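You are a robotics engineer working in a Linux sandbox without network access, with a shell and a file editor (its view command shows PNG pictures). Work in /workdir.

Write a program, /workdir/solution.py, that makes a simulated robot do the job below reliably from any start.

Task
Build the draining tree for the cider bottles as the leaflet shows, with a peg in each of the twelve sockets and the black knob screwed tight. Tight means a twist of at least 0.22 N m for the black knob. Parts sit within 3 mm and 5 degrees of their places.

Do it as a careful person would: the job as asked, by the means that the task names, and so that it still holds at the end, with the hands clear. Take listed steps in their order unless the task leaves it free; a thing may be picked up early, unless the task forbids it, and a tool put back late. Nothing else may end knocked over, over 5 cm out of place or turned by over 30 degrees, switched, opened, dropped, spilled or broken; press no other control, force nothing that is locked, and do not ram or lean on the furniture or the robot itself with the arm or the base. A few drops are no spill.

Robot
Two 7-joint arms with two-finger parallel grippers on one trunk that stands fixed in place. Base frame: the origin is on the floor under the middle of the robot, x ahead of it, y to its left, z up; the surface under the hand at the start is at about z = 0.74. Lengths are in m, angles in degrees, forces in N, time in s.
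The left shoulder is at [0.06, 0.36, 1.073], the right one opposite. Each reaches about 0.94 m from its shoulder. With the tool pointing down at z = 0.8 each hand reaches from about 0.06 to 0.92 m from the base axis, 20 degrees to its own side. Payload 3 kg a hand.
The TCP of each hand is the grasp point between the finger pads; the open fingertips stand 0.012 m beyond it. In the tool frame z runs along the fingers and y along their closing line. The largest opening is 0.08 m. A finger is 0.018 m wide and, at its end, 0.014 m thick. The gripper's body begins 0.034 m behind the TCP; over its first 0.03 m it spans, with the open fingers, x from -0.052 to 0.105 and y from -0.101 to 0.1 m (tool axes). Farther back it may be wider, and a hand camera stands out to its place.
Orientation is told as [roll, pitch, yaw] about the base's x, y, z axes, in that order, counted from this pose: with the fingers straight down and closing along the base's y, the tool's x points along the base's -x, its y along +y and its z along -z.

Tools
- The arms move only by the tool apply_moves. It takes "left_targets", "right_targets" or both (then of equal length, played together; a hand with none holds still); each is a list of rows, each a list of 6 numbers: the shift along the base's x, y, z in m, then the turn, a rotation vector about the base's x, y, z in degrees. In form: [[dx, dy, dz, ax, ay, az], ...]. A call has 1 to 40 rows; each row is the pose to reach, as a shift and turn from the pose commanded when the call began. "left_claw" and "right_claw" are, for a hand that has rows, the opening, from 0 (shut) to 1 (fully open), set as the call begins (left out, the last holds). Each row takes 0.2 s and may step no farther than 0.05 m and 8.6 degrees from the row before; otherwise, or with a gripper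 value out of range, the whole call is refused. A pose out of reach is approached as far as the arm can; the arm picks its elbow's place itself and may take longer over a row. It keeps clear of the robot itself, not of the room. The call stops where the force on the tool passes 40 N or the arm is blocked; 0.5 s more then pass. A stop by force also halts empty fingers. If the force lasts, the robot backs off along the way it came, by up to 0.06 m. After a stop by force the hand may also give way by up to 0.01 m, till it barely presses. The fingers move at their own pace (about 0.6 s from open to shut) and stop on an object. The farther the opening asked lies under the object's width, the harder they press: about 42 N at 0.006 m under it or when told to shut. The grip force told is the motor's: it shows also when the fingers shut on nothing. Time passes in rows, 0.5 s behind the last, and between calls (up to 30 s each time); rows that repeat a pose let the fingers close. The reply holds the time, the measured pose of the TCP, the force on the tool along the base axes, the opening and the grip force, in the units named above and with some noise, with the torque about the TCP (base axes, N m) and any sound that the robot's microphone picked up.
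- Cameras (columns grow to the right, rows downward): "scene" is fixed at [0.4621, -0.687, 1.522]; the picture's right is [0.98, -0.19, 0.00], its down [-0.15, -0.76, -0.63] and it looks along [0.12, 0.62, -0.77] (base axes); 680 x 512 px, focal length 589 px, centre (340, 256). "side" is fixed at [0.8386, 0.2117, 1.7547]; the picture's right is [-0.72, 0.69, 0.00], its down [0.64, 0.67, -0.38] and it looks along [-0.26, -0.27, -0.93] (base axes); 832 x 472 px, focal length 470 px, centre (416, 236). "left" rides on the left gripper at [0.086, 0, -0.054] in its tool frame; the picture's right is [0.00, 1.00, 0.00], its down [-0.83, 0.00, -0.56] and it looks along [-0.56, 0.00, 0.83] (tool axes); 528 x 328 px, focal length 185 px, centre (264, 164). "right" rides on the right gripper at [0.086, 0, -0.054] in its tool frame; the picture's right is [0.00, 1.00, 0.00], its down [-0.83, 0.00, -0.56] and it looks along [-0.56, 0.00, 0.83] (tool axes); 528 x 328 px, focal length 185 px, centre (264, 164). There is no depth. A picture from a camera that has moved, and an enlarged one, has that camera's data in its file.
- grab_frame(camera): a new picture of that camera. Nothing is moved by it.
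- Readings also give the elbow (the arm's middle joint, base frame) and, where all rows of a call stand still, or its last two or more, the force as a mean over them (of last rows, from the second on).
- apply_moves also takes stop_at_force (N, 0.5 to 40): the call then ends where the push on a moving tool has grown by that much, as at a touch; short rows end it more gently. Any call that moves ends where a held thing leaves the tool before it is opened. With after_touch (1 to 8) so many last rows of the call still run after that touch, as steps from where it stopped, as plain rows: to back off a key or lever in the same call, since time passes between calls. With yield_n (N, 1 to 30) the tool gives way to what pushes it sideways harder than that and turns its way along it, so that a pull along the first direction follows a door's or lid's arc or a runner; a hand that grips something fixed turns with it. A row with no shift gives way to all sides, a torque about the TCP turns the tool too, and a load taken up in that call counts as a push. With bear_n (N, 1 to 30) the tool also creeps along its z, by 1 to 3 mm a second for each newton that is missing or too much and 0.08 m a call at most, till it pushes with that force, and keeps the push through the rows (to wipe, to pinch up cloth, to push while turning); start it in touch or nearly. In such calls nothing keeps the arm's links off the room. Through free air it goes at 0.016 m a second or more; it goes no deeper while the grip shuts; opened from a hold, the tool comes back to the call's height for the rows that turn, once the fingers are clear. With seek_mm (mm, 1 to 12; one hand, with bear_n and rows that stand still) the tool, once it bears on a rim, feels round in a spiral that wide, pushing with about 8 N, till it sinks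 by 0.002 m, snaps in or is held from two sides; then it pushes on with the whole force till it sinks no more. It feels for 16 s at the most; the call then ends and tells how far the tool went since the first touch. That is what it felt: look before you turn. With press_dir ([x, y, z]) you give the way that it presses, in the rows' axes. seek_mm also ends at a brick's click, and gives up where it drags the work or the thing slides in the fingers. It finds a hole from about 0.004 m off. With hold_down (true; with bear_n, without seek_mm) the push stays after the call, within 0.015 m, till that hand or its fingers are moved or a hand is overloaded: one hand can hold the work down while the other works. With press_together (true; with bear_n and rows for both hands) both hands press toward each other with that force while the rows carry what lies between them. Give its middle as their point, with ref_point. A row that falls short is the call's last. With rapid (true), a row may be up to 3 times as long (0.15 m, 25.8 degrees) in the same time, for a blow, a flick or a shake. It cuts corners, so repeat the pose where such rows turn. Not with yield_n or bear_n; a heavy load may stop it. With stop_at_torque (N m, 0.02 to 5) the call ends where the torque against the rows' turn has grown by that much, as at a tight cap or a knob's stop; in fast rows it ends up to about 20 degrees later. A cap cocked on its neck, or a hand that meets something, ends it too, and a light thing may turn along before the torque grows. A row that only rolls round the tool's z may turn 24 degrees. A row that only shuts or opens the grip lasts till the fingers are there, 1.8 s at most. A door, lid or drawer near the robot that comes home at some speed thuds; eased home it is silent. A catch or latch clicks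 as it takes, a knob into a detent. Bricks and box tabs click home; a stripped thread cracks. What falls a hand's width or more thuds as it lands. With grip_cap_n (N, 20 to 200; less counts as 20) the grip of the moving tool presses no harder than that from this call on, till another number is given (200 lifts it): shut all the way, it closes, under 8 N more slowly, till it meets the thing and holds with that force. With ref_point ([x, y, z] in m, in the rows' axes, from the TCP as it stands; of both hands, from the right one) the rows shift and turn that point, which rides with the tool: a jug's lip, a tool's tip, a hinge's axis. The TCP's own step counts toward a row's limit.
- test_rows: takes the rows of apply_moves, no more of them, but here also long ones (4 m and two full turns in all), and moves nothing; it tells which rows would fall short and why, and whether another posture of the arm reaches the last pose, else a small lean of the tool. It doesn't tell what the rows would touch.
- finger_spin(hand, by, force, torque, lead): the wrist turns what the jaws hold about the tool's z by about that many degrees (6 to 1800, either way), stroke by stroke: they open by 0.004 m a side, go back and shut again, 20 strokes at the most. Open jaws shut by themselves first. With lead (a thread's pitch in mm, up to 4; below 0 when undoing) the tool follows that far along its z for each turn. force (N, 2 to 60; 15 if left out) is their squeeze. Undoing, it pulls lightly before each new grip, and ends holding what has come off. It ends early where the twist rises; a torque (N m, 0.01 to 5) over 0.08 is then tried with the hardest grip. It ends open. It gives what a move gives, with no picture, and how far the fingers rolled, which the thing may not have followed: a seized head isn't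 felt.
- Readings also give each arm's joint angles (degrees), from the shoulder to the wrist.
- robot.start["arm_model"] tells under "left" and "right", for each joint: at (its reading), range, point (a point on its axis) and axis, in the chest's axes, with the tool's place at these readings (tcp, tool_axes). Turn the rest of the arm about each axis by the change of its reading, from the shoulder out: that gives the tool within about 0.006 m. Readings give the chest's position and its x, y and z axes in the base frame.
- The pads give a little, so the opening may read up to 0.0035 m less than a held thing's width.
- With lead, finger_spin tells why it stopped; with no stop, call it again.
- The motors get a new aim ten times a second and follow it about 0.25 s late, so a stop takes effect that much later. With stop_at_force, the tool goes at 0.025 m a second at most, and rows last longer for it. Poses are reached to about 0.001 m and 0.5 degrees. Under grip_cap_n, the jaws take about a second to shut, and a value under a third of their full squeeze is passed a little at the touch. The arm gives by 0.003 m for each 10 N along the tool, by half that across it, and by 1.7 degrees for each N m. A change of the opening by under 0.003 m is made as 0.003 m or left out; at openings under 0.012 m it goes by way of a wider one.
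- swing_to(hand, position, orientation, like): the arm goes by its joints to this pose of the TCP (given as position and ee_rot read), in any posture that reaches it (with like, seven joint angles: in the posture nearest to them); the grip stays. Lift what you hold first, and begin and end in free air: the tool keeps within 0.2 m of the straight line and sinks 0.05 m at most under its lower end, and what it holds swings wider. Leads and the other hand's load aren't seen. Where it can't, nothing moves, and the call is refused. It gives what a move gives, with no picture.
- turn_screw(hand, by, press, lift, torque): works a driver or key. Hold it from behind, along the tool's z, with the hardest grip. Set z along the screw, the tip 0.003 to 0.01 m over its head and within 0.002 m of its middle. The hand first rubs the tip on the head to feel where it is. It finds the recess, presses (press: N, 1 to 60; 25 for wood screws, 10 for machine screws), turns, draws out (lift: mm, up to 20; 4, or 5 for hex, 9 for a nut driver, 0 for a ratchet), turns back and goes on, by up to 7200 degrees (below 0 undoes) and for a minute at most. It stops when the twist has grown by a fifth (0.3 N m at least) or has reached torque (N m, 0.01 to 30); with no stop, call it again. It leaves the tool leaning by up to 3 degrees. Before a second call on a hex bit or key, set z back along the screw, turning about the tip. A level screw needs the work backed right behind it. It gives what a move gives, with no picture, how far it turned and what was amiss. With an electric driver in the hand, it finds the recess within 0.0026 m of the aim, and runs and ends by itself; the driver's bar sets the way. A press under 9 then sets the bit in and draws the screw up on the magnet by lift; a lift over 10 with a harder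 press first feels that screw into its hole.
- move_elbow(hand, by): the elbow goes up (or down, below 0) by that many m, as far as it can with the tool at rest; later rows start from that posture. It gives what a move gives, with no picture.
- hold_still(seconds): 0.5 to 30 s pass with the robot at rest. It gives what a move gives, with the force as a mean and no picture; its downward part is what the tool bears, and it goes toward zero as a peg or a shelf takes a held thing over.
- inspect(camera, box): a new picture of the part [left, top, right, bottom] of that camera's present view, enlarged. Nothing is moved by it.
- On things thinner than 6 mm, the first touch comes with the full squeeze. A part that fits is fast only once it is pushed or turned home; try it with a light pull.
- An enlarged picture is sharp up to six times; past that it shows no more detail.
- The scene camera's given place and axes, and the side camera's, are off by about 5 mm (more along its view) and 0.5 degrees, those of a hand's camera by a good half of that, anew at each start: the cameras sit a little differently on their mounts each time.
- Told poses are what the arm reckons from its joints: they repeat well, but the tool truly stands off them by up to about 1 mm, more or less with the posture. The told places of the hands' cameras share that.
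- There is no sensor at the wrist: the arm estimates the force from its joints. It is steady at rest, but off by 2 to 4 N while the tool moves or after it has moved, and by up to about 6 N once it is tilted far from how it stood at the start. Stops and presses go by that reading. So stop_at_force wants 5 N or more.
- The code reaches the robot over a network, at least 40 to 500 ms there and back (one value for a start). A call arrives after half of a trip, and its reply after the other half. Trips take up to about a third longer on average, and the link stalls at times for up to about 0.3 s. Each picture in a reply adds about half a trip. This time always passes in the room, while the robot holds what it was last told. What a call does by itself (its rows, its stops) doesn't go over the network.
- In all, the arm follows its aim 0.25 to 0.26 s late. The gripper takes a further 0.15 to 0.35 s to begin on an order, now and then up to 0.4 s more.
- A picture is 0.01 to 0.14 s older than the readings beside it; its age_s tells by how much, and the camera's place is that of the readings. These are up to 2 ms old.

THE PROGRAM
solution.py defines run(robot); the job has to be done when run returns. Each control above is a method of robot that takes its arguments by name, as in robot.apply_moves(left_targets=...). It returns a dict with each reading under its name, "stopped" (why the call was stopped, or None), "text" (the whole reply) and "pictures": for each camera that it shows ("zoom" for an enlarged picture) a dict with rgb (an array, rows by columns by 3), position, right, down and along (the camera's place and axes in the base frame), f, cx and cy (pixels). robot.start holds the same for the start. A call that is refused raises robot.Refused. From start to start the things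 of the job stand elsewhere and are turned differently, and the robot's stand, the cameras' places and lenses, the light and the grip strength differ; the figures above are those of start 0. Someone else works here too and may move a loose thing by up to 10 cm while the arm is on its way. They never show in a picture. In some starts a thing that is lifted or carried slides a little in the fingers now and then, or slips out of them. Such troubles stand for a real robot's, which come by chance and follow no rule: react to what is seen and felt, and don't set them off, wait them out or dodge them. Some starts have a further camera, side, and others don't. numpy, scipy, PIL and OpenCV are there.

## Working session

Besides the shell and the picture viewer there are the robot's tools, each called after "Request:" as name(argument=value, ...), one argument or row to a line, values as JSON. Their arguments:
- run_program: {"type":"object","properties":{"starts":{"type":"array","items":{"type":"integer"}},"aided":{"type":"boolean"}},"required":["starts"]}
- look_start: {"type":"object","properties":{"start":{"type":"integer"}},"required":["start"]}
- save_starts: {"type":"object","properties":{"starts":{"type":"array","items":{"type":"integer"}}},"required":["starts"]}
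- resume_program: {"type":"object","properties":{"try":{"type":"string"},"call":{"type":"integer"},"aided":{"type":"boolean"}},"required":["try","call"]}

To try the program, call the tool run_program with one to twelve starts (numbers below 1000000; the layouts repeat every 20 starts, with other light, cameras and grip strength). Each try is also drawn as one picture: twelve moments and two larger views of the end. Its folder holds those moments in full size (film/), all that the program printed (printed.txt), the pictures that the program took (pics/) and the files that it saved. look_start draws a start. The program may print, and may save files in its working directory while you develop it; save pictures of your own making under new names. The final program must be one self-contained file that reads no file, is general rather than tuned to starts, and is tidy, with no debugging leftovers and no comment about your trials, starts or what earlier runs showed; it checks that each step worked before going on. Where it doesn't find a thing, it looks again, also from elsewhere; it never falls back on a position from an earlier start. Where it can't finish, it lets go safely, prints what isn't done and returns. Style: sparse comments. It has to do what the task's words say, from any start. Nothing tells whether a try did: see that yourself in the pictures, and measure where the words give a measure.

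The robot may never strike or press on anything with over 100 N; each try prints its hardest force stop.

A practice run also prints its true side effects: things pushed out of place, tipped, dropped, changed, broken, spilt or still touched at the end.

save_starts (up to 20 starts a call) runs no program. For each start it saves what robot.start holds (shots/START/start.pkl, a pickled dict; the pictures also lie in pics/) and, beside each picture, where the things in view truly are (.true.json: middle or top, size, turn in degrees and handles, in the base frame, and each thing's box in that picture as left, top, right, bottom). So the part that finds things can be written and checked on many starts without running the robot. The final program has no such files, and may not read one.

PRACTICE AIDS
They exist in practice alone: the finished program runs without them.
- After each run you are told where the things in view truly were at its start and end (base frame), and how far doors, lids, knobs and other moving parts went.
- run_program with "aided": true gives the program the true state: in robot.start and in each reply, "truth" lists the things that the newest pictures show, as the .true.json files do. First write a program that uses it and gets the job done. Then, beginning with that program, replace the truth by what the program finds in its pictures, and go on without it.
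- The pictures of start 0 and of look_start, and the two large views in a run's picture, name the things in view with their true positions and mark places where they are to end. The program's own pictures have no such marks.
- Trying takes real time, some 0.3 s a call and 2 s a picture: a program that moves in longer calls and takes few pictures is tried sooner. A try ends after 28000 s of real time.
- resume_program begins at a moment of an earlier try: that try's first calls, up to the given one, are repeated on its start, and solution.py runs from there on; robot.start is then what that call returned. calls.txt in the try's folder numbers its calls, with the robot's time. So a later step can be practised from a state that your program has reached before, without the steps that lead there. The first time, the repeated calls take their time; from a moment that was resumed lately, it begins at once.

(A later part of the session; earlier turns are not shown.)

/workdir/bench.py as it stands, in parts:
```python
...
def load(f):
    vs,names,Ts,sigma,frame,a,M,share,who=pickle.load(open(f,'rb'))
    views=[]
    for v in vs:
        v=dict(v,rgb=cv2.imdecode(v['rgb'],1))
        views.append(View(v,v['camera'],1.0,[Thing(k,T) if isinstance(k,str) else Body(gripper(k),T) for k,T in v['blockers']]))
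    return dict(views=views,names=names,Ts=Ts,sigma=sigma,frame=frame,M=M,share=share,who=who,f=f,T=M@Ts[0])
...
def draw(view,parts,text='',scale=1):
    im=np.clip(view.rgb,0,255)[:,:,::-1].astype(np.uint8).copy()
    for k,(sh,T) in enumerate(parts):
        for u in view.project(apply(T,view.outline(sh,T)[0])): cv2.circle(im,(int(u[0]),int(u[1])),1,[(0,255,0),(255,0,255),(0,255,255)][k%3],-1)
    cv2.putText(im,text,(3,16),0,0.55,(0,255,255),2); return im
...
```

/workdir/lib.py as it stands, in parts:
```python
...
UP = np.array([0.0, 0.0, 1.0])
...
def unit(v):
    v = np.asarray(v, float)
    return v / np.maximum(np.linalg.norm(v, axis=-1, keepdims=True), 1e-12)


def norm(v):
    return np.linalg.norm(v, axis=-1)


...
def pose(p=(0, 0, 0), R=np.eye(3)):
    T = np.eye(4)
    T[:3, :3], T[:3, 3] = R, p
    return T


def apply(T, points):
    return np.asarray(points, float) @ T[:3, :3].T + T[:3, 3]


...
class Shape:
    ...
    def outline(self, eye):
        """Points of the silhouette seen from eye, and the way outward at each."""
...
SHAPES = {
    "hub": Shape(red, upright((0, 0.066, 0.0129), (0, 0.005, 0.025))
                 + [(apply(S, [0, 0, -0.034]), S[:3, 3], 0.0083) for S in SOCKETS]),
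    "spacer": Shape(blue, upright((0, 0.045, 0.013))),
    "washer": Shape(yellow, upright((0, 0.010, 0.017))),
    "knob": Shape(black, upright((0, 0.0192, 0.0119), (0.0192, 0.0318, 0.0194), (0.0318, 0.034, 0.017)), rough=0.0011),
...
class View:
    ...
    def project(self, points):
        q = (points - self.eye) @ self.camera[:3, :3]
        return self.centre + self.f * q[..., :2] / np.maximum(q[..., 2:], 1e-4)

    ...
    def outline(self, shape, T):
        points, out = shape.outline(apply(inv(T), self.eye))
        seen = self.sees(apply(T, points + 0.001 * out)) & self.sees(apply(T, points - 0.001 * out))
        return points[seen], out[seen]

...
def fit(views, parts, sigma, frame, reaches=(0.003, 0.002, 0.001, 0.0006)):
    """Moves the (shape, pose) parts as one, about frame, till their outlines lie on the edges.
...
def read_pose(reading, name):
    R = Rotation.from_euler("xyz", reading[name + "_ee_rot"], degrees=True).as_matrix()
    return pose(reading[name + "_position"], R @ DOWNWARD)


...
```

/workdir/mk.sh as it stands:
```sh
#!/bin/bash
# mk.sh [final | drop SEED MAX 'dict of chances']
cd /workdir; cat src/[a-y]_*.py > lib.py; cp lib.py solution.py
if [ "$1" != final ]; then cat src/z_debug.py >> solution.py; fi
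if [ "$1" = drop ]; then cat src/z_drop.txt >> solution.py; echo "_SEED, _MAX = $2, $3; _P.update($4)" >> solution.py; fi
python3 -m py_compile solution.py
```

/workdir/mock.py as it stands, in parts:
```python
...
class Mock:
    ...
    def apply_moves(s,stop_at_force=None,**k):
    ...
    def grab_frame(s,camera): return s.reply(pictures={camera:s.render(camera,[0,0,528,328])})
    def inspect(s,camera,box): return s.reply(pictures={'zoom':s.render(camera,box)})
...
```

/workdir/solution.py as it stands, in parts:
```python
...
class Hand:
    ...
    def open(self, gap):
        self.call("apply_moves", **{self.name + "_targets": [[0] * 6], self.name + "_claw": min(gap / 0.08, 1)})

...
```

```bash
cd /workdir && grep -n "" runs/030_start56/log.txt | sed -n '/\[76[0-9]|/,/\[811|/p' | cut -c1-210 | head -30; echo; grep -A12 '^\[9[0-9]|58\]' runs/030_start59/log.txt | cut -c1-210 | head -24;  grep -A14 '^\[159|101\] recover' runs/030_start59/log.txt | cut -c1-210; grep -A22 '^\[82[0-9]|39' runs/030_start59/log.txt | cut -c1-210 | head -24
```

```text
190:[760|349]   left apply_moves stopped in row 2 (left hand): the force on the tool changed by as much as w  p[483.  122.6 988.2] gap 0.0091
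191:[762|351]   left apply_moves stopped in row 2 (left hand): the force on the tool changed by as much as w  p[482.7 124.3 987.8] gap 0.0091
192:[765|353]   left apply_moves stopped in row 2 (left hand): the force on the tool changed by as much as w  p[481.1 125.8 986.7] gap 0.0094
193:[767|355]   left apply_moves stopped in row 2 (left hand): the force on the tool changed by as much as w  p[480.  124.5 985.7] gap 0.0094
194:[770|357]   left apply_moves stopped in row 2 (left hand): the force on the tool changed by as much as w  p[478.3 123.4 984.2] gap 0.0094
195:[773|359]   left apply_moves stopped in row 2 (left hand): the force on the tool changed by as much as w  p[479.2 121.9 984.7] gap 0.0094
196:[775|361]   left apply_moves stopped in row 2 (left hand): the force on the tool changed by as much as w  p[480.1 120.4 985. ] gap 0.0094
197:[778|363]   left apply_moves stopped in row 2 (left hand): the force on the tool changed by as much as w  p[482.3 120.3 986.6] gap 0.0094
198:[780|365]   left apply_moves stopped in row 2 (left hand): the force on the tool changed by as much as w  p[484.  122.3 987.9] gap 0.0094
199:[783|367]   left apply_moves stopped in row 5 (left hand): the force on the tool changed by as much as w  p[497.3 125.7 969.4] gap 0.0091
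200:[786|367] feed left 5.9 F[-0.3, -0.2, 1.5] cpu 0.1
201:[788|370]   fit#93 settle hub share 0.79 d[-0.2 -1.1 -0. ] r[-0.   0.1 -0.3] at[566.3 126.  881. ] L0
202:[788|370]   fit#94 seated peg share 0.11 d[-0.2  0.  -0. ] r[-0.1 -0.5  0. ] at[547.3 124.8 890.7] L34
203:[799|376]   fit#95 settle hub share 0.55 d[0.1 0.4 0. ] r[-0.   0.1 -1.6] at[567.4 126.2 881. ] L0
204:[799|376]   fit#96 seated peg share 0.41 d[-0.2  0.4 -0.2] r[ 0.   1.5 -0. ] at[548.7 124.5 890.6] L37
205:[810|382]   fit#97 settle hub share 0.58 d[-0.6 -0.1  0. ] r[-0.   0.  -0.3] at[567.3 125.7 881. ] L0
206:[810|382]   fit#98 seated peg share 0.35 d[-0.1 -0.2 -0.1] r[-0.4  0.5  0. ] at[548.3 124.6 890.6] L35
207:[816|388]   fit#99 settle block share 1.00 d[ 0.3  0.4 -0. ] r[-0.   0.  -0.1] at[591.5 374.6 740. ] L0
208:[816|388]   fit#100 settle block share 0.97 d[-0.6  0.3 -0. ] r[0. 0. 2.] at[ 419.1 -116.3  740. ] L0
209:[816|388]   search peg 1 cpu 1.0 0.37[561 331 777]L95 0.36[ 445 -115  778]L86 0.35[589 399 781]L97 0.34[610 334 780]L97
210:[816|388]   fit#101 panorama peg share 0.37 d[0. 0. 0.] r[ 0. -0.  0.] at[552.1 277.2 782.4] L95
211:[822|394]   fit#102 settle block share 0.97 d[ 0.5  0.2 -0. ] r[ 0.   0.  -0.1] at[591.4 375.1 740. ] L0
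212:[822|394]   fit#103 settle block share 0.97 d[-0.5 -0.1 -0. ] r[0.  0.1 2. ] at[ 419.  -114.3  740. ] L0
213:[822|394]   search peg 1 cpu 1.0 0.51[533 138 751]L90 0.35[636 355 745]L90 0.34[453 -65 779]L85 0.34[589 403 782]L99
214:[822|394]   fit#104 panorama peg share 0.51 d[0. 0. 0.] r[-0.  0.  0.] at[528.2  83.  751. ] L90
215:[847|403]   search peg 2 cpu 0.9 0.37[531 161 751]L90 0.36[518 150 760]L101 0.27[546 154 753]L92 0.21[558 166 753]L92
216:[847|403]   fit#105 examine peg share 0.49 d[-21.   35.3  -3.1] r[24.5 12.9  3.2] at[500.4 100.1 772. ] L103
217:[847|403]   fit#106 examine peg share 0.65 d[ 1.8 -2.9 -8.4] r[-2.  -1.2 -0.1] at[500.2  91.  772.2] L102
218:[847|403] recover peg found L102 at[516.6 142.3 763.6] cpu 10.8
219:[847|403] plan NONE to hub cpu 1.9

[97|58]   fit#18 seated hub share 0.96 d[-0.  -0.5  1.1] r[ 0.1  0.1 -0.5] at[429.9 171.8 771.1] L0
[97|58] thread hub 29.5 cpu 7.5
[97|58] plan peg to hub left cost 0.11 tilt 0 lean 0 h 88 w 10 at[469.2 410.6 744. ] q[  -7.   -3.   -1.  154.   -0.   29. -141.] cpu 1.0
[102|63]   fit#19 settle block share 0.53 d[-1.7  1.7 -0. ] r[ 0. -0.  0.] at[428.  360.8 740. ] L0
[106|65]   grip gap 0.0
[110|67] pick: TROUBLE the fingers didn't shut on the peg
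[118|73]   fit#20 seated peg share 0.30 d[ 0.4 -0.  -0. ] r[-2.1  1.1 -0. ] at[462.7 402.2 744. ] L2
[122|79]   fit#21 settle block share 0.82 d[ 3.3  0.4 -0. ] r[-0.  -0.  -1.9] at[ 354.8 -169.3  740. ] L0
[122|79]   fit#22 settle block share 0.94 d[ 2.2 -0.5  0. ] r[-0.   0.   0.1] at[435.  370.3 740. ] L0
[122|79]   search peg 1 cpu 0.9 0.32[ 382 -105  777]L86 0.31[470 356 776]L94 0.31[474 369 775]L90 0.27[ 374 -115  775]L90
[122|79]   fit#23 panorama peg share 0.32 d[0. 0. 0.] r[ 0. -0.  0.] at[ 429.9 -131.3  774. ] L86
[127|85]   fit#24 settle block share 0.93 d[ 1.3  0.2 -0. ] r[ 0.  -0.1 -0.1] at[ 353.7 -169.5  740. ] L0
[127|85]   fit#25 settle block share 0.94 d[ 1.2 -2.6  0. ] r[-0.  -0.   1.8] at[434.8 370.8 740. ] L0
[127|85]   search peg 1 cpu 1.0 0.47[476 405 776]L95 0.33[477 426 777]L113 0.32[ 343 -105  776]L88 0.32[477 379 779]L65
[127|85]   fit#26 panorama peg share 0.47 d[-0.  0.  0.] r[-0. -0.  0.] at[498.9 355.2 781.5] L95
[159|101] recover peg found L90 at[ 978.7 -384.2  744.9] cpu 11.4
[159|101] plan NONE to hub cpu 0.7
[159|101] plan NONE to block cpu 0.7
[159|101] plan NONE to table90 cpu 0.8
[159|101] plan NONE to - cpu 3.9
[159|101] plan peg to hub left cost 0.84 tilt 0 lean 0 h 88 w 10 at[ 392.  -135.4  744. ] q[ 51.  22.   6. 117.  -3.  41.  63.] cpu 2.2
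[184|109]   fit#33 settle block share 0.67 d[ 0.5 -0.3  0. ] r[-0.   0.  -0.3] at[ 353.4 -171.4  740. ] L0
[187|111]   grip gap 0.0094
[194|115]   fit#34 measure_hold peg share 0.53 d[-0.6  0.   0. ] r[-0.   0.3  0. ] at[473.2 195.3 825.3] L35
[194|115]   fit#35 settle hub share 0.97 d[ 1.1  0.2 -0. ] r[-0.1 -0.   0.3] at[430.5 172.  770. ] L0
[194|115] bring last 0 q[ 10.  18.  -0. 121.  22.  71.  56.] gap 0.009 cpu 0.8
[197|118]   left apply_moves stopped in row 5 (left hand): the force on the tool changed by as much as w  p[498.7 210.5 863.4] gap 0.009
[200|118] feed left 14.6 F[2.7, -0.7, -0.7] cpu 0.0
[202|121]   fit#36 settle hub share 0.89 d[-0.1 -0.4 -0. ] r[-0.1 -0.   0.2] at[429.1 171.6 770. ] L0
[202|121]   fit#37 seated peg share 0.89 d[-0.1  0.3 -0.3] r[ 0.7  0.6 -0. ] at[445.7 180.7 779.4] L36
[829|393]   fit#110 settle block share 0.94 d[-0.4  0.2  0. ] r[0.  0.  0.1] at[434.1 370.  740. ] L0
[829|394]   left apply_moves stopped in row 4 (left hand): the force on the tool changed by as much as w  p[400.7 330.1 856.6] gap 0.0242
[833|395] pick: TROUBLE the fingers met something on their way to the peg
[833|395] plan peg to hub left cost 1.87 tilt 45 lean 45 h 88 w 10 at[399.6 328.9 744. ] q[ -10.   -2.   -2.  154.   47.   61. -151.] cpu 1.2
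[839|401]   fit#111 settle block share 0.93 d[ 0.2 -0.2  0. ] r[-0.  0. -0.] at[434.3 370.1 740. ] L0
[842|403]   grip gap 0.0094
[850|407]   fit#112 measure_hold peg share 0.91 d[ 1.4 -0.1  0. ] r[-0.  -0.6  0. ] at[405.3 129.  935.1] L35
[850|407] bring last 0 q[  26.    1.   12.  125.    4.   84. -118.] gap 0.0094 cpu 0.9
[852|410]   left apply_moves stopped in row 6 (left hand): the force on the tool changed by as much as w  p[396.1 112.4 963.4] gap 0.0094
[856|410] feed left 1.1 F[0.2, -2.2, 1.7] cpu 0.0
[858|413]   fit#113 settle hub share 0.90 d[-1.4 -1.4 -0. ] r[-0.  -0.  -3.8] at[430.6 172.6 881. ] L0
[858|413]   fit#114 seated peg share 0.82 d[-0.3 -0.5  1. ] r[-1.3  1.9  0. ] at[420.5 156.  891.6] L37
[858|413] plan NONE to hub cpu 0.5
[858|413] plan NONE to block cpu 0.5
[858|413] plan NONE to table90 cpu 0.5
[858|413] plan NONE to - cpu 2.6
[858|413] advance: TROUBLE no hand can take a peg
[858|413] plan NONE to hub cpu 0.5
[858|413] plan NONE to block cpu 0.5
[858|413] plan NONE to table90 cpu 0.5
[858|413] plan NONE to - cpu 2.5
[858|413] advance: TROUBLE no hand can take a peg
[858|413] install: TROUBLE no peg could be put in
[872|415] real 1435 cpu 103
```

```bash
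cd /workdir && sed -n '150,189p' runs/030_start56/log.txt | cut -c1-200; head -24 runs/030_start59/log.txt | cut -c1-330
```

```text
[650|279]   fit#76 measure_hold peg share 0.73 d[ 0.7 -0.  -0. ] r[ 0.  -0.3  0. ] at[589.  172.7 936. ] L35
[650|279]   fit#77 settle hub share 0.89 d[ 0.1  0.9 -0. ] r[0.  0.  2.2] at[566.3 127.1 881. ] L0
[650|279] bring last 0 q[  2.  14.   4. 110.  33.  72. -96.] gap 0.0094 cpu 0.7
[654|282]   left apply_moves stopped in row 6 (left hand): the force on the tool changed by as much as w  p[596.6 189.6 962.7] gap 0.0094
[657|282] feed left 0.0 F[1.7, 0.4, 0.2] cpu 0.0
[660|285]   fit#78 settle hub share 0.79 d[-0.5 -0.4  0. ] r[-0.   0.  -0.3] at[566.4 125.  881. ] L0
[660|285]   fit#79 seated peg share 0.78 d[0.  0.  0.2] r[ 1.7  0.1 -0. ] at[574.8 142.3 890.7] L35
[660|285] plan peg to hub left cost 0.84 tilt 0 lean 0 h 88 w 10 at[570.4 422.3 744. ] q[ -7.  11.  -0. 135.   0.  34. -76.] cpu 0.6
[666|290]   fit#80 settle block share 0.87 d[1.3 1.4 0. ] r[-0.   0.1  0.2] at[588.8 369.8 740. ] L0
[669|292]   grip gap 0.0094
[679|296]   fit#81 measure_hold peg share 0.92 d[-0.3  0.2  0. ] r[ 0.1  0.1 -0. ] at[544.4  79.9 936.2] L35
[679|296]   fit#82 settle hub share 0.78 d[ 0.5  0.9 -0. ] r[ 0.   0.  -0.1] at[567.3 125.8 881. ] L0
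[679|296] bring last 0 q[ 39.  14.   6. 112. -36.  72. -38.] gap 0.0094 cpu 0.8
[682|299]   left apply_moves stopped in row 7 (left hand): the force on the tool changed by as much as w  p[537.2  63.1 960.5] gap 0.0094
[686|299] feed left -0.6 F[1.1, -1.3, 0.8] cpu 0.0
[688|302]   fit#83 settle hub share 0.78 d[ 0.2 -0.  -0. ] r[ 0.   0.  -0.2] at[567.4 126.  881. ] L0
[688|302]   fit#84 seated peg share 0.93 d[0.1 0.3 0. ] r[0.6 2.2 0. ] at[559.2 108.7 890.6] L37
[688|302] plan peg to hub left cost 0.85 tilt 0 lean 0 h 88 w 10 at[ 390.1 -119.7  744. ] q[ 48.  20.   8. 120.  -4.  40. -14.] cpu 0.8
[694|307]   fit#85 settle block share 0.74 d[ 1.4 -0.8  0. ] r[ 0.  -0.   0.4] at[ 414.9 -123.   740. ] L0
[698|309]   grip gap 0.0091
[708|314]   fit#86 measure_hold peg share 0.77 d[-2.7  0.1  0. ] r[ 0.1  1.1 -0. ] at[536.1 168.7 935.2] L34
[708|314]   fit#87 settle hub share 0.92 d[ 0.2 -0.6  0. ] r[-0.  -0.1  0.7] at[568.  127.5 881. ] L0
[708|314] bring last 0 q[ 19. -14.  -2. 151.  56.  26. -27.] gap 0.0091 cpu 1.1
[711|317]   left apply_moves stopped in row 6 (left hand): the force on the tool changed by as much as w  p[530.2 185.3 963.7] gap 0.0091
[714|317] feed left 0.5 F[0.6, 0.4, -1.0] cpu 0.0
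[718|320]   fit#88 settle hub share 0.87 d[ 0.4  0.2 -0. ] r[-0.  -0.1  1.7] at[568.  127.9 881. ] L0
[718|320]   fit#89 seated peg share 0.67 d[ 0.3 -0.2  0.1] r[1.7 0.3 0. ] at[557.3 144.  890.5] L35
[718|320] plan peg to hub left cost 1.22 tilt 0 lean 0 h 88 w 10 at[388.3 -76.3 744. ] q[ 45.  15.   8. 128.  -3.  37.  28.] cpu 1.2
[726|326]   fit#90 settle block share 0.69 d[-0.1 -0.6  0. ] r[ 0.1 -0.  -0.1] at[ 415.8 -119.9  740. ] L0
[729|328]   grip gap 0.0091
[737|332]   fit#91 measure_hold peg share 0.80 d[-0.3  0.   0. ] r[ 0.   0.1 -0. ] at[517.2 124.4 934.9] L35
[737|332]   fit#92 settle hub share 0.79 d[ 0.4 -0.2 -0. ] r[ 0.   0.  -0.3] at[566.8 126.6 881. ] L0
[737|332] bring last 0 q[ 23. -15.   7. 153. -55.  21. -22.] gap 0.0091 cpu 0.9
[741|335]   left apply_moves stopped in row 4 (left hand): the force on the tool changed by as much as w  p[480.3 123.3 986.7] gap 0.0091
[744|337]   left apply_moves stopped in row 2 (left hand): the force on the tool changed by as much as w  p[481.4 123.  987.5] gap 0.0091
[746|339]   left apply_moves stopped in row 2 (left hand): the force on the tool changed by as much as w  p[481.6 123.8 987.5] gap 0.0091
[749|341]   left apply_moves stopped in row 2 (left hand): the force on the tool changed by as much as w  p[479.8 123.8 986.4] gap 0.0091
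[752|343]   left apply_moves stopped in row 2 (left hand): the force on the tool changed by as much as w  p[479.3 123.5 985.6] gap 0.0091
[754|345]   left apply_moves stopped in row 2 (left hand): the force on the tool changed by as much as w  p[480.  122.  985.9] gap 0.0091
[757|347]   left apply_moves stopped in row 2 (left hand): the force on the tool changed by as much as w  p[480.4 121.3 986.2] gap 0.0091
[9|7]   fit#1 mount_from_pads pads share 0.99 d[ 1.3 -0.2 -0.7] r[-0.  0.  0.] at[1.3 1.8 1.1] L0
[11|10]   fit#2 mount_from_pads pads share 0.99 d[-0.  -0.5 -0.7] r[-0. -0.  0.] at[ 7.5  2.5 -6.5] L0
[11|13]   fit#3 settle dish share 0.99 d[ 0.1  1.1 -0. ] r[ 0.1 -0.2  0. ] at[474.1  96.6 740. ] L0
[11|14]   fit#4 settle block share 0.96 d[-0.6 -0.8  0. ] r[-0.   0.   0.9] at[ 349.5 -169.4  740. ] L0
[11|15]   fit#5 settle block share 0.92 d[-0.4 -0.8  0. ] r[-0.  -0.1  0.4] at[434.6 369.5 740. ] L0
[11|16]   fit#6 settle hub share 0.94 d[-0.4  0.3 -0. ] r[-0.  -0.  -0.9] at[ 573.9 -119.8  740. ] L0
[11|17]   fit#7 settle hub share 0.91 d[-0.5 -0.5 -0. ] r[-0.1  0.  -0.2] at[637.2 324.2 740. ] L0
[11|18]   fit#8 settle spacer share 0.95 d[-0.2  0.9 -0. ] r[ 0. -0. -0.] at[667.7 485.1 740. ] L0
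[11|19]   fit#9 settle washer share 0.66 d[-1.8 -0.7  0. ] r[ 0. -0. -0.] at[ 372.5 -328.7  740. ] L0
[11|20]   fit#10 settle knob share 0.81 d[ 0.8 -0.  -0. ] r[ 0. -0. -0.] at[ 587.2 -218.5  740. ] L0
[11|20] survey (array([ 0.3, -0.5]), array([1. , 0.7])) leaflet[694. -36.] dish[474.1  96.6] rod[474.1  96.6] boss[474.1  96.6] block[ 349.5 -169.4] block[434.6 369.5] hub[ 573.9 -119.8] hub[637.2 324.2] spacer[667.7 485.1] washer[ 372.5 -328.7] knob[ 587.2 -218.5] cpu 10.6
[34|25]   fit#11 measure_rod rod share 0.19 d[-2.6  1.1  0.1] r[-0.2  0.1 -0. ] at[471.5  97.7 740.1] L0
[43|30]   fit#12 settle dish share 1.00 d[-0.3 -0.5 -0. ] r[-0.  -0.1  0. ] at[430.5 171.5 740. ] L0
[43|30] find dish cpu 0.4
[51|34]   fit#13 measure_rod rod share 0.94 d[-0.6 -0.3  0.6] r[-0.  -0.1 -0. ] at[429.9 171.2 740.6] L0
[51|34] plan hub to dish left cost 4.98 tilt 55 lean 55 h 58 w 26 at[637.2 324.2 740. ] q[ -15.   35.    4.  102.   46.   80. -141.] cpu 3.0
[62|40]   fit#14 settle hub share 0.75 d[1.  1.3 0. ] r[0.  0.  0.6] at[636.3 322.7 740. ] L0
[66|42]   grip gap 0.0257
[72|46]   fit#15 measure_hold hub share 0.84 d[0.6 0.9 0.5] r[ 0.2 -0.1 -0.2] at[430.  171.9 997.9] L0
[72|46]   fit#16 measure_rod rod share 0.94 d[-0.   0.1 -0.1] r[ 0.1  0.  -0. ] at[429.5 171.5 739.9] L0
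[72|46] bring last 0 q[   6.    4.    5.  121.   32.  101. -147.] gap 0.0257 cpu 0.6
[74|49]   left apply_moves stopped in row 20 (left hand): the force on the tool changed by as much as   p[433.2 173.6 827.4] gap 0.0257
[84|49] feed left 0.4 F[2.1, -1.1, -1.1] cpu 0.0
[88|52]   fit#17 seated hub share 0.00 d[0. 0. 0.] r[ 0.  0. -0.] at[427.6 169.3 770. ] L0
```

```bash
cd /workdir/runs/030_start56 && python3 ../../mont.py /workdir/v1.png 2 1 fit091.jpg fit092.jpg fit093.jpg fit094.jpg && python3 ../../mont.py /workdir/v2.png 1 1 fit096.jpg fit098.jpg fit106.jpg; cat ../../mont.py; ls | grep -v fit | head -20
```

```text
import sys, cv2, numpy as np
def mont(files,out,cols=2,scale=1.0,label=True):
    ims=[cv2.imread(f) if isinstance(f,str) else f for f in files]
    if scale!=1: ims=[cv2.resize(i,None,fx=scale,fy=scale,interpolation=cv2.INTER_AREA if scale<1 else cv2.INTER_CUBIC) for i in ims]
    H=max(i.shape[0] for i in ims); W=max(i.shape[1] for i in ims)
    rows=(len(ims)+cols-1)//cols
    o=np.zeros((rows*H,cols*W,3),np.uint8)
    for k,i in enumerate(ims):
        y,x=(k//cols)*H,(k%cols)*W
        o[y:y+i.shape[0],x:x+i.shape[1]]=i
        if label and isinstance(files[k],str): cv2.putText(o,files[k].split('/')[-1][:-4],(x+4,y+16),0,0.5,(0,255,255),1)
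    cv2.imwrite(out,o)
if __name__=='__main__':
    mont(sys.argv[4:],sys.argv[1],int(sys.argv[2]),float(sys.argv[3]))
calls.txt
film
film.png
log.txt
pics
plan403.pkl
printed.txt
solution.py
```

View /workdir/v1.png

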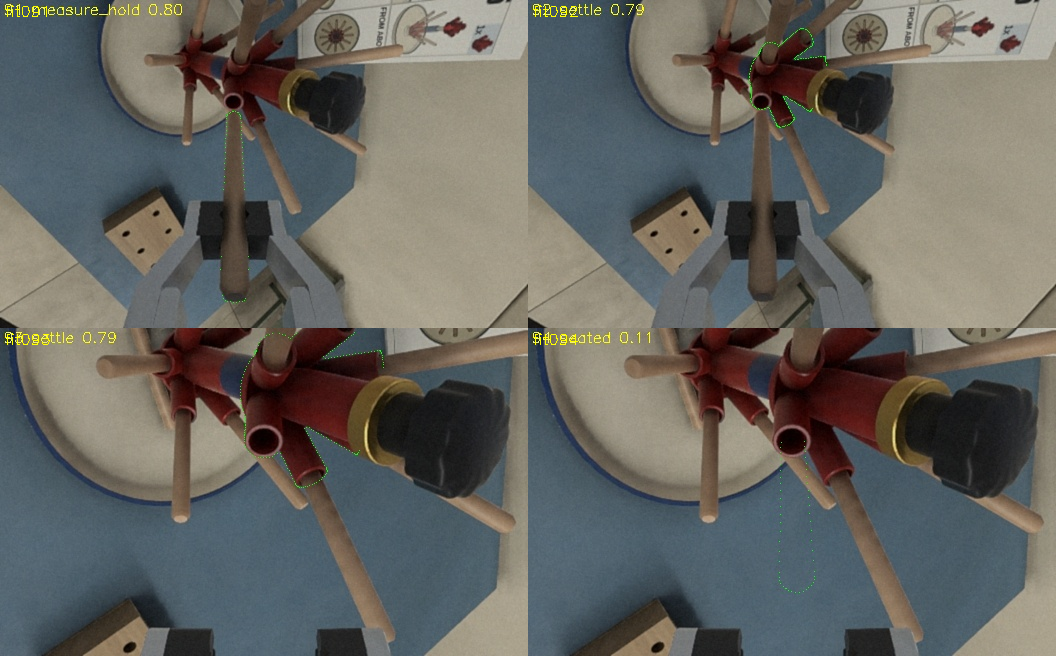

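View /workdir/v2.png

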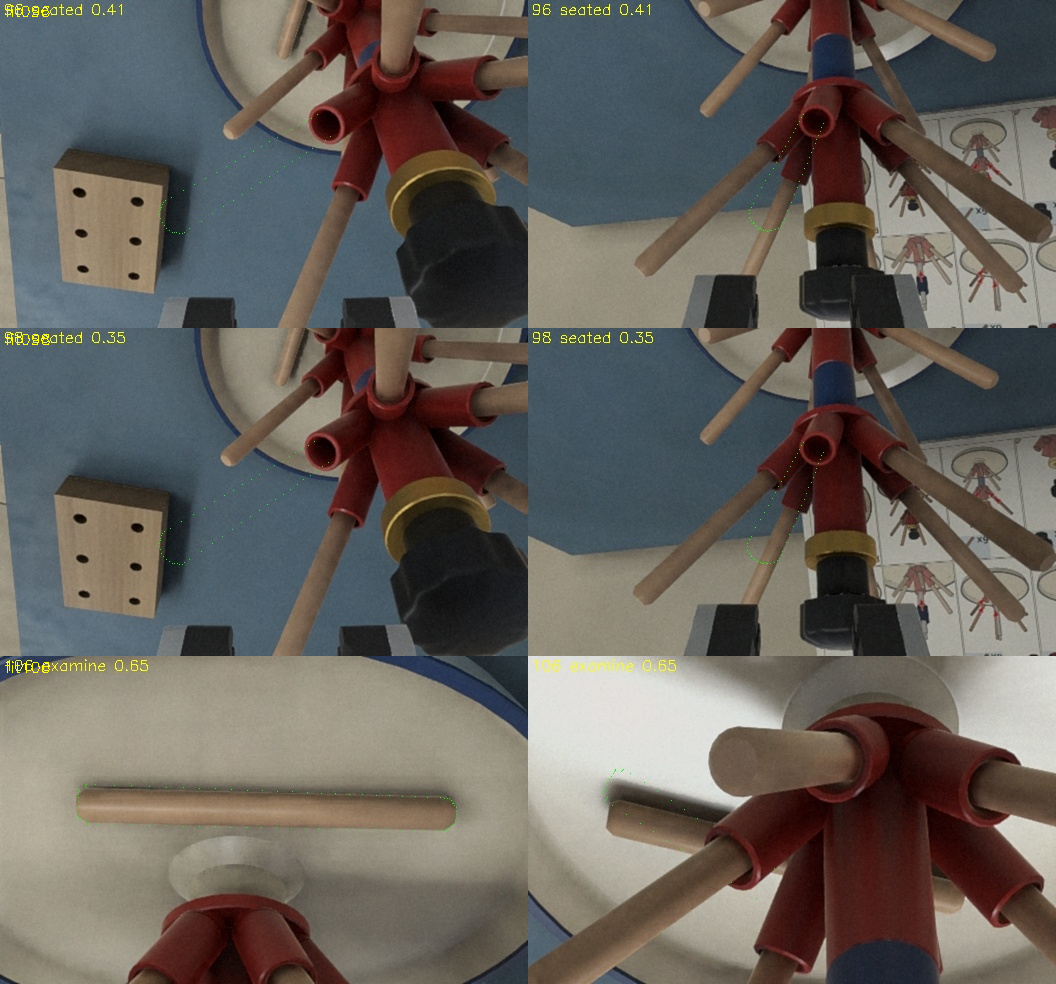

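```bash
cd /workdir && export OMP_NUM_THREADS=1 && sed -n '330,340p;366,369p' runs/030_start56/calls.txt | cut -c1-260; cat > t23.py <<'EOF'
from bench import *
d=load('runs/030_start56/fit091.pkl'); v=d['views'][0]; F=d['frame']; sh=SHAPES['peg']
print('hold',inv(F)@d['T'], 'f',v.f); print('tool',F)
for x in np.arange(-0.01,0.0101,0.002):
    row=[]
    for z in np.arange(-0.012,0.0121,0.004):
        T=F@pose([x,0,z])@inv(F)@d['T']
        M,s=fit([v],[(sh,T)],[1e-5,0.0004,1e-5,0.3,1e-3,0.3],F,(0.001,0.0006)); row.append(s)
    print(f'{x*1000:.0f}',np.round(row,2))
im=draw(v,[]) ; big=cv2.resize(im[80:328,170:300],None,fx=4,fy=4,interpolation=cv2.INTER_CUBIC); big2=big.copy()
for u in v.project(apply(d['T'],v.outline(sh,d['T'])[0])): cv2.circle(big2,(int((u[0]-170)*4),int((u[1]-80)*4)),1,(0,255,0),-1)
cv2.imwrite('v1.png',np.hstack([big,big2]))
EOF
python3 t23.py
```

```text
330 734.5 s swing_to
331 737.1 s swing_to
332 737.5 s inspect
333 739.4 s apply_moves
334 740.6 s apply_moves
335 742.8 s apply_moves
336 743.9 s apply_moves
337 745.4 s apply_moves
338 746.5 s apply_moves
339 748.1 s apply_moves
340 749.1 s apply_moves
366 783.1 s apply_moves
367 785.6 s apply_moves
368 787.1 s apply_moves
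369 788.4 s apply_moves
hold [[-1.    0.01 -0.01  0.  ]
 [ 0.01  1.   -0.    0.  ]
 [ 0.01 -0.   -1.    0.09]
 [ 0.    0.    0.    1.  ]] f 234.3
tool [[ 0.15  0.81  0.57  0.47]
 [ 0.98 -0.2   0.04  0.12]
 [ 0.15  0.55 -0.82  1.01]
 [ 0.    0.    0.    1.  ]]
-10 [0.7  0.73 0.75 0.64 0.65 0.57 0.54]
-8 [0.75 0.7  0.7  0.57 0.53 0.5  0.52]
-6 [0.61 0.52 0.63 0.65 0.56 0.6  0.55]
-4 [0.63 0.62 0.71 0.5  0.57 0.61 0.49]
-2 [0.59 0.62 0.44 0.43 0.71 0.52 0.44]
0 [0.5  0.54 0.41 0.82 0.51 0.44 0.4 ]
2 [0.52 0.48 0.62 0.46 0.49 0.38 0.47]
4 [0.44 0.56 0.31 0.37 0.34 0.4  0.47]
6 [0.55 0.51 0.38 0.31 0.37 0.41 0.51]
8 [0.58 0.45 0.34 0.53 0.43 0.52 0.41]
10 [0.37 0.31 0.36 0.41 0.49 0.47 0.38]
```

View /workdir/v1.png

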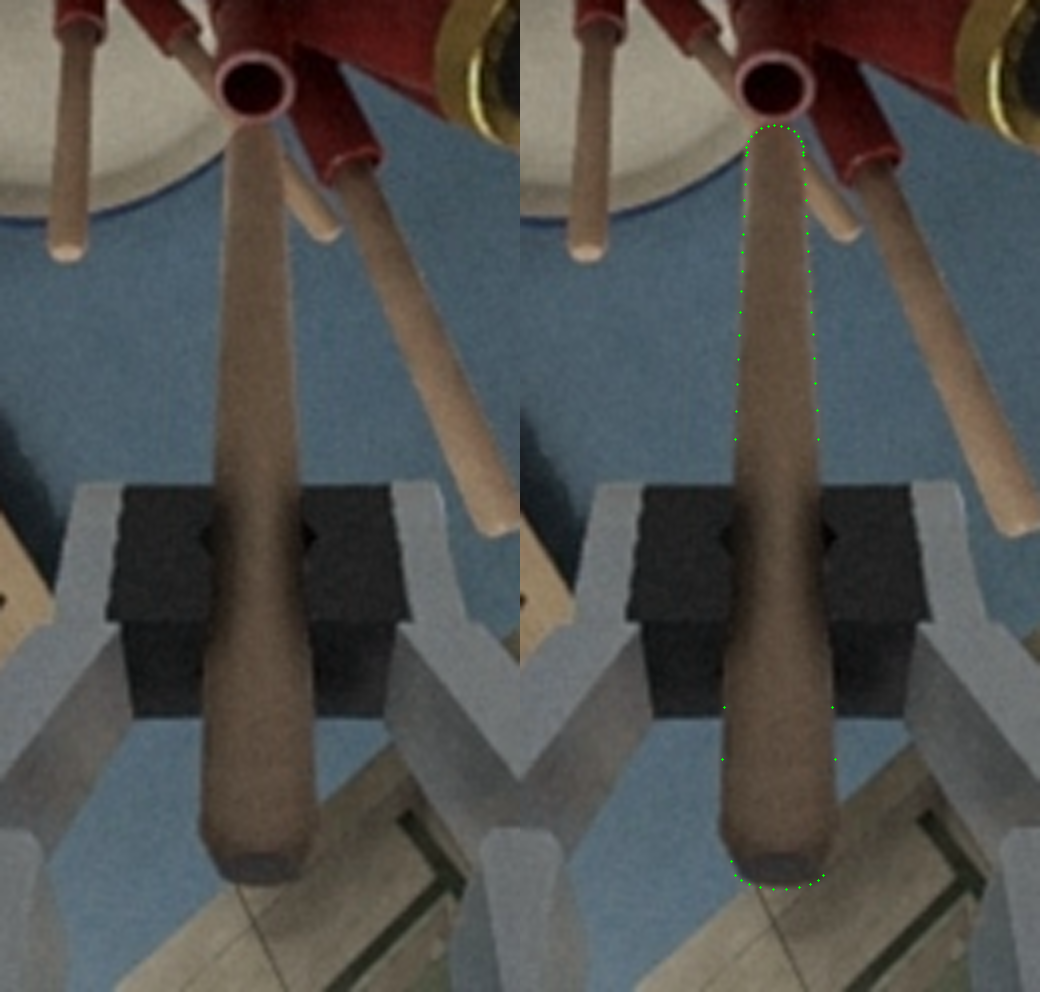

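```bash
cd /workdir && cat lib.py > solution.py && cat >> solution.py <<'EOF'

def run(robot):
    np.set_printoptions(precision=1, suppress=True, linewidth=200)
    def tell(r, tag):
        T = read_pose(r, 'left'); print(tag, 'tcp', T[:3, 3] * 1000, 'z', T[:3, 2].round(3).tolist(), 'F', r['left_ft_force'], 'gap', r['left_finger_gap'], r.get('stopped'))
        for t in r.get('truth') or []:
            c = np.array(t['centre'])
            if (t['name'].endswith('peg') and norm(apply(inv(T), c) - [0, 0, 0.033]) < 0.025) or ('hub' in t['name'] and c[2] > 0.9):
                print('   ', t['name'], c * 1000, 'in tool', apply(inv(T), c) * 1000, {k: v for k, v in t.items() if k in ('yaw', 'size', 'tilt')})
        return T
    r = robot.grab_frame(camera='left'); T = tell(r, 'begin')
    print([t for t in r['truth'] if 'peg' in t['name']][:1])
    axis = unit([-0.573, -0.025, 0.819]); side = unit(np.cross(UP, axis)); inward = np.cross(side, axis)
    first = np.array([480.3, 123.3, 986.7]) / 1000
    def to(p, force=None):
        global _r
        d = p - read_pose(_r, 'left')[:3, 3]; n = int(norm(d) / 0.012) + 1
        _r = robot.apply_moves(left_targets=[[*(d * k / n).tolist(), 0, 0, 0] for k in range(1, n + 1)], **({'stop_at_force': force} if force else {}))
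    global _r
    _r = r
    to(first + 0.018 * axis); to(first + 0.003 * axis)
    _r = robot.inspect(camera='left', box=[176, 60, 352, 169]); tell(_r, 'before')
    to(first - 0.04 * axis, 10); tell(_r, 'stop')
    _r = robot.inspect(camera='left', box=[176, 60, 352, 169]); tell(_r, 'after')
    P = robot.start['pictures'] if 'scene' in robot.start.get('pictures', {}) else robot.grab_frame(camera='scene')['pictures']
    c = P['scene']; q = np.array([0.53, 0.124, 0.917]) - c['position']; u = c['cx'] + c['f'] * q @ c['right'] / (q @ c['along']); v = c['cy'] + c['f'] * q @ c['down'] / (q @ c['along'])
    robot.inspect(camera='scene', box=[int(u - 57), int(v - 43), int(u + 57), int(v + 43)])
EOF
python3 -m py_compile solution.py
```

```text
(no output)
```

Request:
resume_program(
  try="030_start56",
  call=332,
  aided=true,
)

```text
start 56: the program crashed; ended at 738 s after 1 calls; force stops 0; side effects: bt peg10 is still touched; picture: runs/031_start56/film.png
truly, at the start (base frame, m): enamel drip dish middle [0.568, 0.127, 0.856], turned -94.0 degrees; six-socket hub middle [0.714, 0.343, 0.773], turned -92.0 degrees; tree peg middle [0.571, 0.423, 0.799], turned -98.0 degrees; tree peg middle [0.564, 0.376, 0.799], turned -98.0 degrees; tree peg middle [0.557, 0.328, 0.799], turned -98.0 degrees; tree peg middle [0.618, 0.416, 0.799], turned -98.0 degrees; tree peg middle [0.611, 0.369, 0.799], turned -98.0 degrees; tree peg middle [0.604, 0.321, 0.799], turned -98.0 degrees; six-socket hub middle [0.605, -0.059, 0.773], turned 105.0 degrees; tree peg middle [0.388, -0.071, 0.799], turned -87.0 degrees; tree peg middle [0.391, -0.119, 0.799], turned -87.0 degrees; tree peg middle [0.393, -0.167, 0.799], turned -87.0 degrees; tree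 peg middle [0.436, -0.069, 0.799], turned -87.0 degrees; tree peg middle [0.438, -0.117, 0.799], turned -87.0 degrees; tree peg middle [0.441, -0.165, 0.799], turned -87.0 degrees; blue spacer middle [0.621, 0.516, 0.762], turned 170.0 degrees
truly, at the end (base frame, m): enamel drip dish middle [0.568, 0.127, 0.856], turned -94.0 degrees; six-socket hub middle [0.567, 0.127, 0.914], turned -116.0 degrees; tree peg middle [0.544, 0.08, 0.935], turned -130.0 degrees; tree peg middle [0.571, 0.075, 0.824], turned -126.0 degrees; tree peg middle [0.612, 0.157, 0.824], turned -80.0 degrees; tree peg middle [0.596, 0.084, 0.935], turned -144.0 degrees; tree peg middle [0.619, 0.131, 0.935], turned 164.0 degrees; tree peg middle [0.59, 0.175, 0.935], turned -48.0 degrees; six-socket hub middle [0.568, 0.127, 0.803], turned 94.0 degrees; tree peg middle [0.487, 0.124, 0.981], turned -157.0 degrees; tree peg middle [0.538, 0.171, 0.935], turned -3.0 degrees; tree peg middle [0.565, 0.18, 0.824], turned 6.0 degrees; tree peg middle [0.524, 0.099, 0.824], turned 54.0 degrees; tree peg middle [0.521, 0.151, 0.824], turned -93.0 degrees; tree peg middle [0.615, 0.104, 0.824], turned -6.0 degrees; blue spacer middle [0.568, 0.128, 0.858], turned 169.0 degrees
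Traceback (most recent call last):
  File "solution.py", line 1910, in run
    r = robot.grab_frame(camera='left'); T = tell(r, 'begin')
                                             ~~~~^^^^^^^^^^^^
  File "solution.py", line 1904, in tell
    T = read_pose(r, 'left'); print(tag, 'tcp', T[:3, 3] * 1000, 'z', T[:3, 2].round(3).tolist(), 'F', r['left_ft_force'], 'gap', r['left_finger_gap'], r.get('stopped'))
  File "solution.py", line 775, in read_pose
    R = Rotation.from_euler("xyz", reading[name + "_ee_rot"], degrees=True).as_matrix()
                                   ~~~~~~~^^^^^^^^^^^^^^^^^^
KeyError: 'left_ee_rot'
```

```bash
cd /workdir && python3 - <<'EOF'
s=open('solution.py').read()
s=s.replace("r = robot.grab_frame(camera='left'); T","r = {**robot.hold_still(seconds=0.5), **robot.grab_frame(camera='left')}; T")
s=s.replace("_r = robot.inspect(camera='left', box=[176, 60, 352, 169])","_r = {**_r, **robot.inspect(camera='left', box=[176, 60, 352, 169])}")
open('solution.py','w').write(s)
EOF
```

```text
(no output)
```

Request:
resume_program(
  try="030_start56",
  call=332,
  aided=true,
)

```text
start 56: the program ran to its end; ended at 746 s after 9 calls; force stops 0; side effects: bt peg10 is still touched; picture: runs/032_start56/film.png
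truly, at the start (base frame, m): enamel drip dish middle [0.568, 0.127, 0.856], turned -94.0 degrees; six-socket hub middle [0.714, 0.343, 0.773], turned -92.0 degrees; tree peg middle [0.571, 0.423, 0.799], turned -98.0 degrees; tree peg middle [0.564, 0.376, 0.799], turned -98.0 degrees; tree peg middle [0.557, 0.328, 0.799], turned -98.0 degrees; tree peg middle [0.618, 0.416, 0.799], turned -98.0 degrees; tree peg middle [0.611, 0.369, 0.799], turned -98.0 degrees; tree peg middle [0.604, 0.321, 0.799], turned -98.0 degrees; six-socket hub middle [0.605, -0.059, 0.773], turned 105.0 degrees; tree peg middle [0.388, -0.071, 0.799], turned -87.0 degrees; tree peg middle [0.391, -0.119, 0.799], turned -87.0 degrees; tree peg middle [0.393, -0.167, 0.799], turned -87.0 degrees; tree peg middle [0.436, -0.069, 0.799], turned -87.0 degrees; tree peg middle [0.438, -0.117, 0.799], turned -87.0 degrees; tree peg middle [0.441, -0.165, 0.799], turned -87.0 degrees; blue spacer middle [0.621, 0.516, 0.762], turned 170.0 degrees
truly, at the end (base frame, m): enamel drip dish middle [0.568, 0.127, 0.856], turned -94.0 degrees; six-socket hub middle [0.567, 0.127, 0.914], turned -116.0 degrees; tree peg middle [0.544, 0.08, 0.935], turned -130.0 degrees; tree peg middle [0.571, 0.075, 0.824], turned -126.0 degrees; tree peg middle [0.612, 0.157, 0.824], turned -80.0 degrees; tree peg middle [0.596, 0.084, 0.935], turned -144.0 degrees; tree peg middle [0.619, 0.131, 0.935], turned 164.0 degrees; tree peg middle [0.59, 0.175, 0.935], turned -48.0 degrees; six-socket hub middle [0.568, 0.127, 0.803], turned 94.0 degrees; tree peg middle [0.5, 0.128, 0.961], turned -157.0 degrees; tree peg middle [0.538, 0.171, 0.935], turned -3.0 degrees; tree peg middle [0.565, 0.18, 0.824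], turned 6.0 degrees; tree peg middle [0.524, 0.099, 0.824], turned 54.0 degrees; tree peg middle [0.521, 0.151, 0.824], turned -93.0 degrees; tree peg middle [0.615, 0.104, 0.824], turned -6.0 degrees; blue spacer middle [0.568, 0.128, 0.858], turned 169.0 degrees
begin tcp [ 467.3  119.8 1006.9] z [0.57, 0.037, -0.821] F [0.3, -2.2, 0.1] gap 0.0091 None
    six-socket hub [567. 127. 914.] in tool [  8.1  27.9 133.3] {'size': [0.086, 0.077, 0.066], 'yaw': -116.0, 'tilt': 0}
    tree peg [487. 124. 981.] in tool [ 3.2  0.8 32.6] {'size': [0.01, 0.01, 0.11], 'yaw': -157.0, 'tilt': 35}
[{'name': 'tree peg', 'centre': [0.544, 0.08, 0.935], 'size': [0.01, 0.01, 0.11], 'yaw': -130.0, 'tilt': 38, 'foot_top_z': [0.888, 0.982]}]
before tcp [479.1 123.4 989.2] z [0.57, 0.037, -0.821] F [-0.5, -0.7, 0.2] gap 0.0091 None
    six-socket hub [567. 127. 914.] in tool [  5.4  28.9 111.9] {'size': [0.086, 0.077, 0.066], 'yaw': -116.0, 'tilt': 0}
    tree peg [499. 128. 963.] in tool [ 3.6  0.7 33. ] {'size': [0.01, 0.01, 0.11], 'yaw': -157.0, 'tilt': 35}
stop tcp [480.8 122.9 987.1] z [0.57, 0.037, -0.821] F [-0.6, -0.5, -0.4] gap 0.0091 stopped in row 1 (left hand): the force on the tool changed by as much as was asked; the commanded pose now lies on the row's line, as far along as the tool got
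    six-socket hub [567. 127. 914.] in tool [  5.9  28.6 109.3] {'size': [0.086, 0.077, 0.066], 'yaw': -116.0, 'tilt': 0}
    tree peg [500. 128. 961.] in tool [ 4.   0.1 32.6] {'size': [0.01, 0.01, 0.11], 'yaw': -157.0, 'tilt': 35}
after tcp [480.8 122.9 987.1] z [0.57, 0.037, -0.821] F [-0.6, -0.5, -0.4] gap 0.0091 None
    six-socket hub [567. 127. 914.] in tool [  5.9  28.6 109.3] {'size': [0.086, 0.077, 0.066], 'yaw': -116.0, 'tilt': 0}
    tree peg [500. 128. 961.] in tool [ 4.   0.1 32.6] {'size': [0.01, 0.01, 0.11], 'yaw': -157.0, 'tilt': 35}
```

```bash
cd /workdir && ./mk.sh; ls runs/032_start56/pics | tail -12; cd runs/032_start56/pics; python3 /workdir/mont.py /workdir/v1.png 2 1 $(ls *.png | tail -4); cat $(ls *.json | grep -v true | tail -3 | head -1); grep -h 'mount_from' ../../030_start56/log.txt
```

```text
380_zoom.json
380_zoom.png
382_left.json
382_left.png
385_zoom.json
385_zoom.png
387_zoom.json
387_zoom.png
388_scene.json
388_scene.png
389_zoom.json
389_zoom.png
{"position": [0.4604, 0.2058, 1.0433], "right": [0.8087, -0.2025, 0.5523], "down": [-0.4418, -0.8289, 0.343], "along": [0.3884, -0.5214, -0.7598], "f": 555.2, "cx": 264.0, "cy": 312.5, "age_s": 0.053}[10|7]   fit#1 mount_from_pads pads share 1.00 d[ 0.7 -0.4 -0.5] r[ 0.  -0.  -0.1] at[-4.2  0.6 -0.3] L0
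[12|10]   fit#2 mount_from_pads pads share 1.00 d[-0.2 -0.1  0. ] r[-0.  0.  0.] at[-2.7 -0.1  5.6] L0
```

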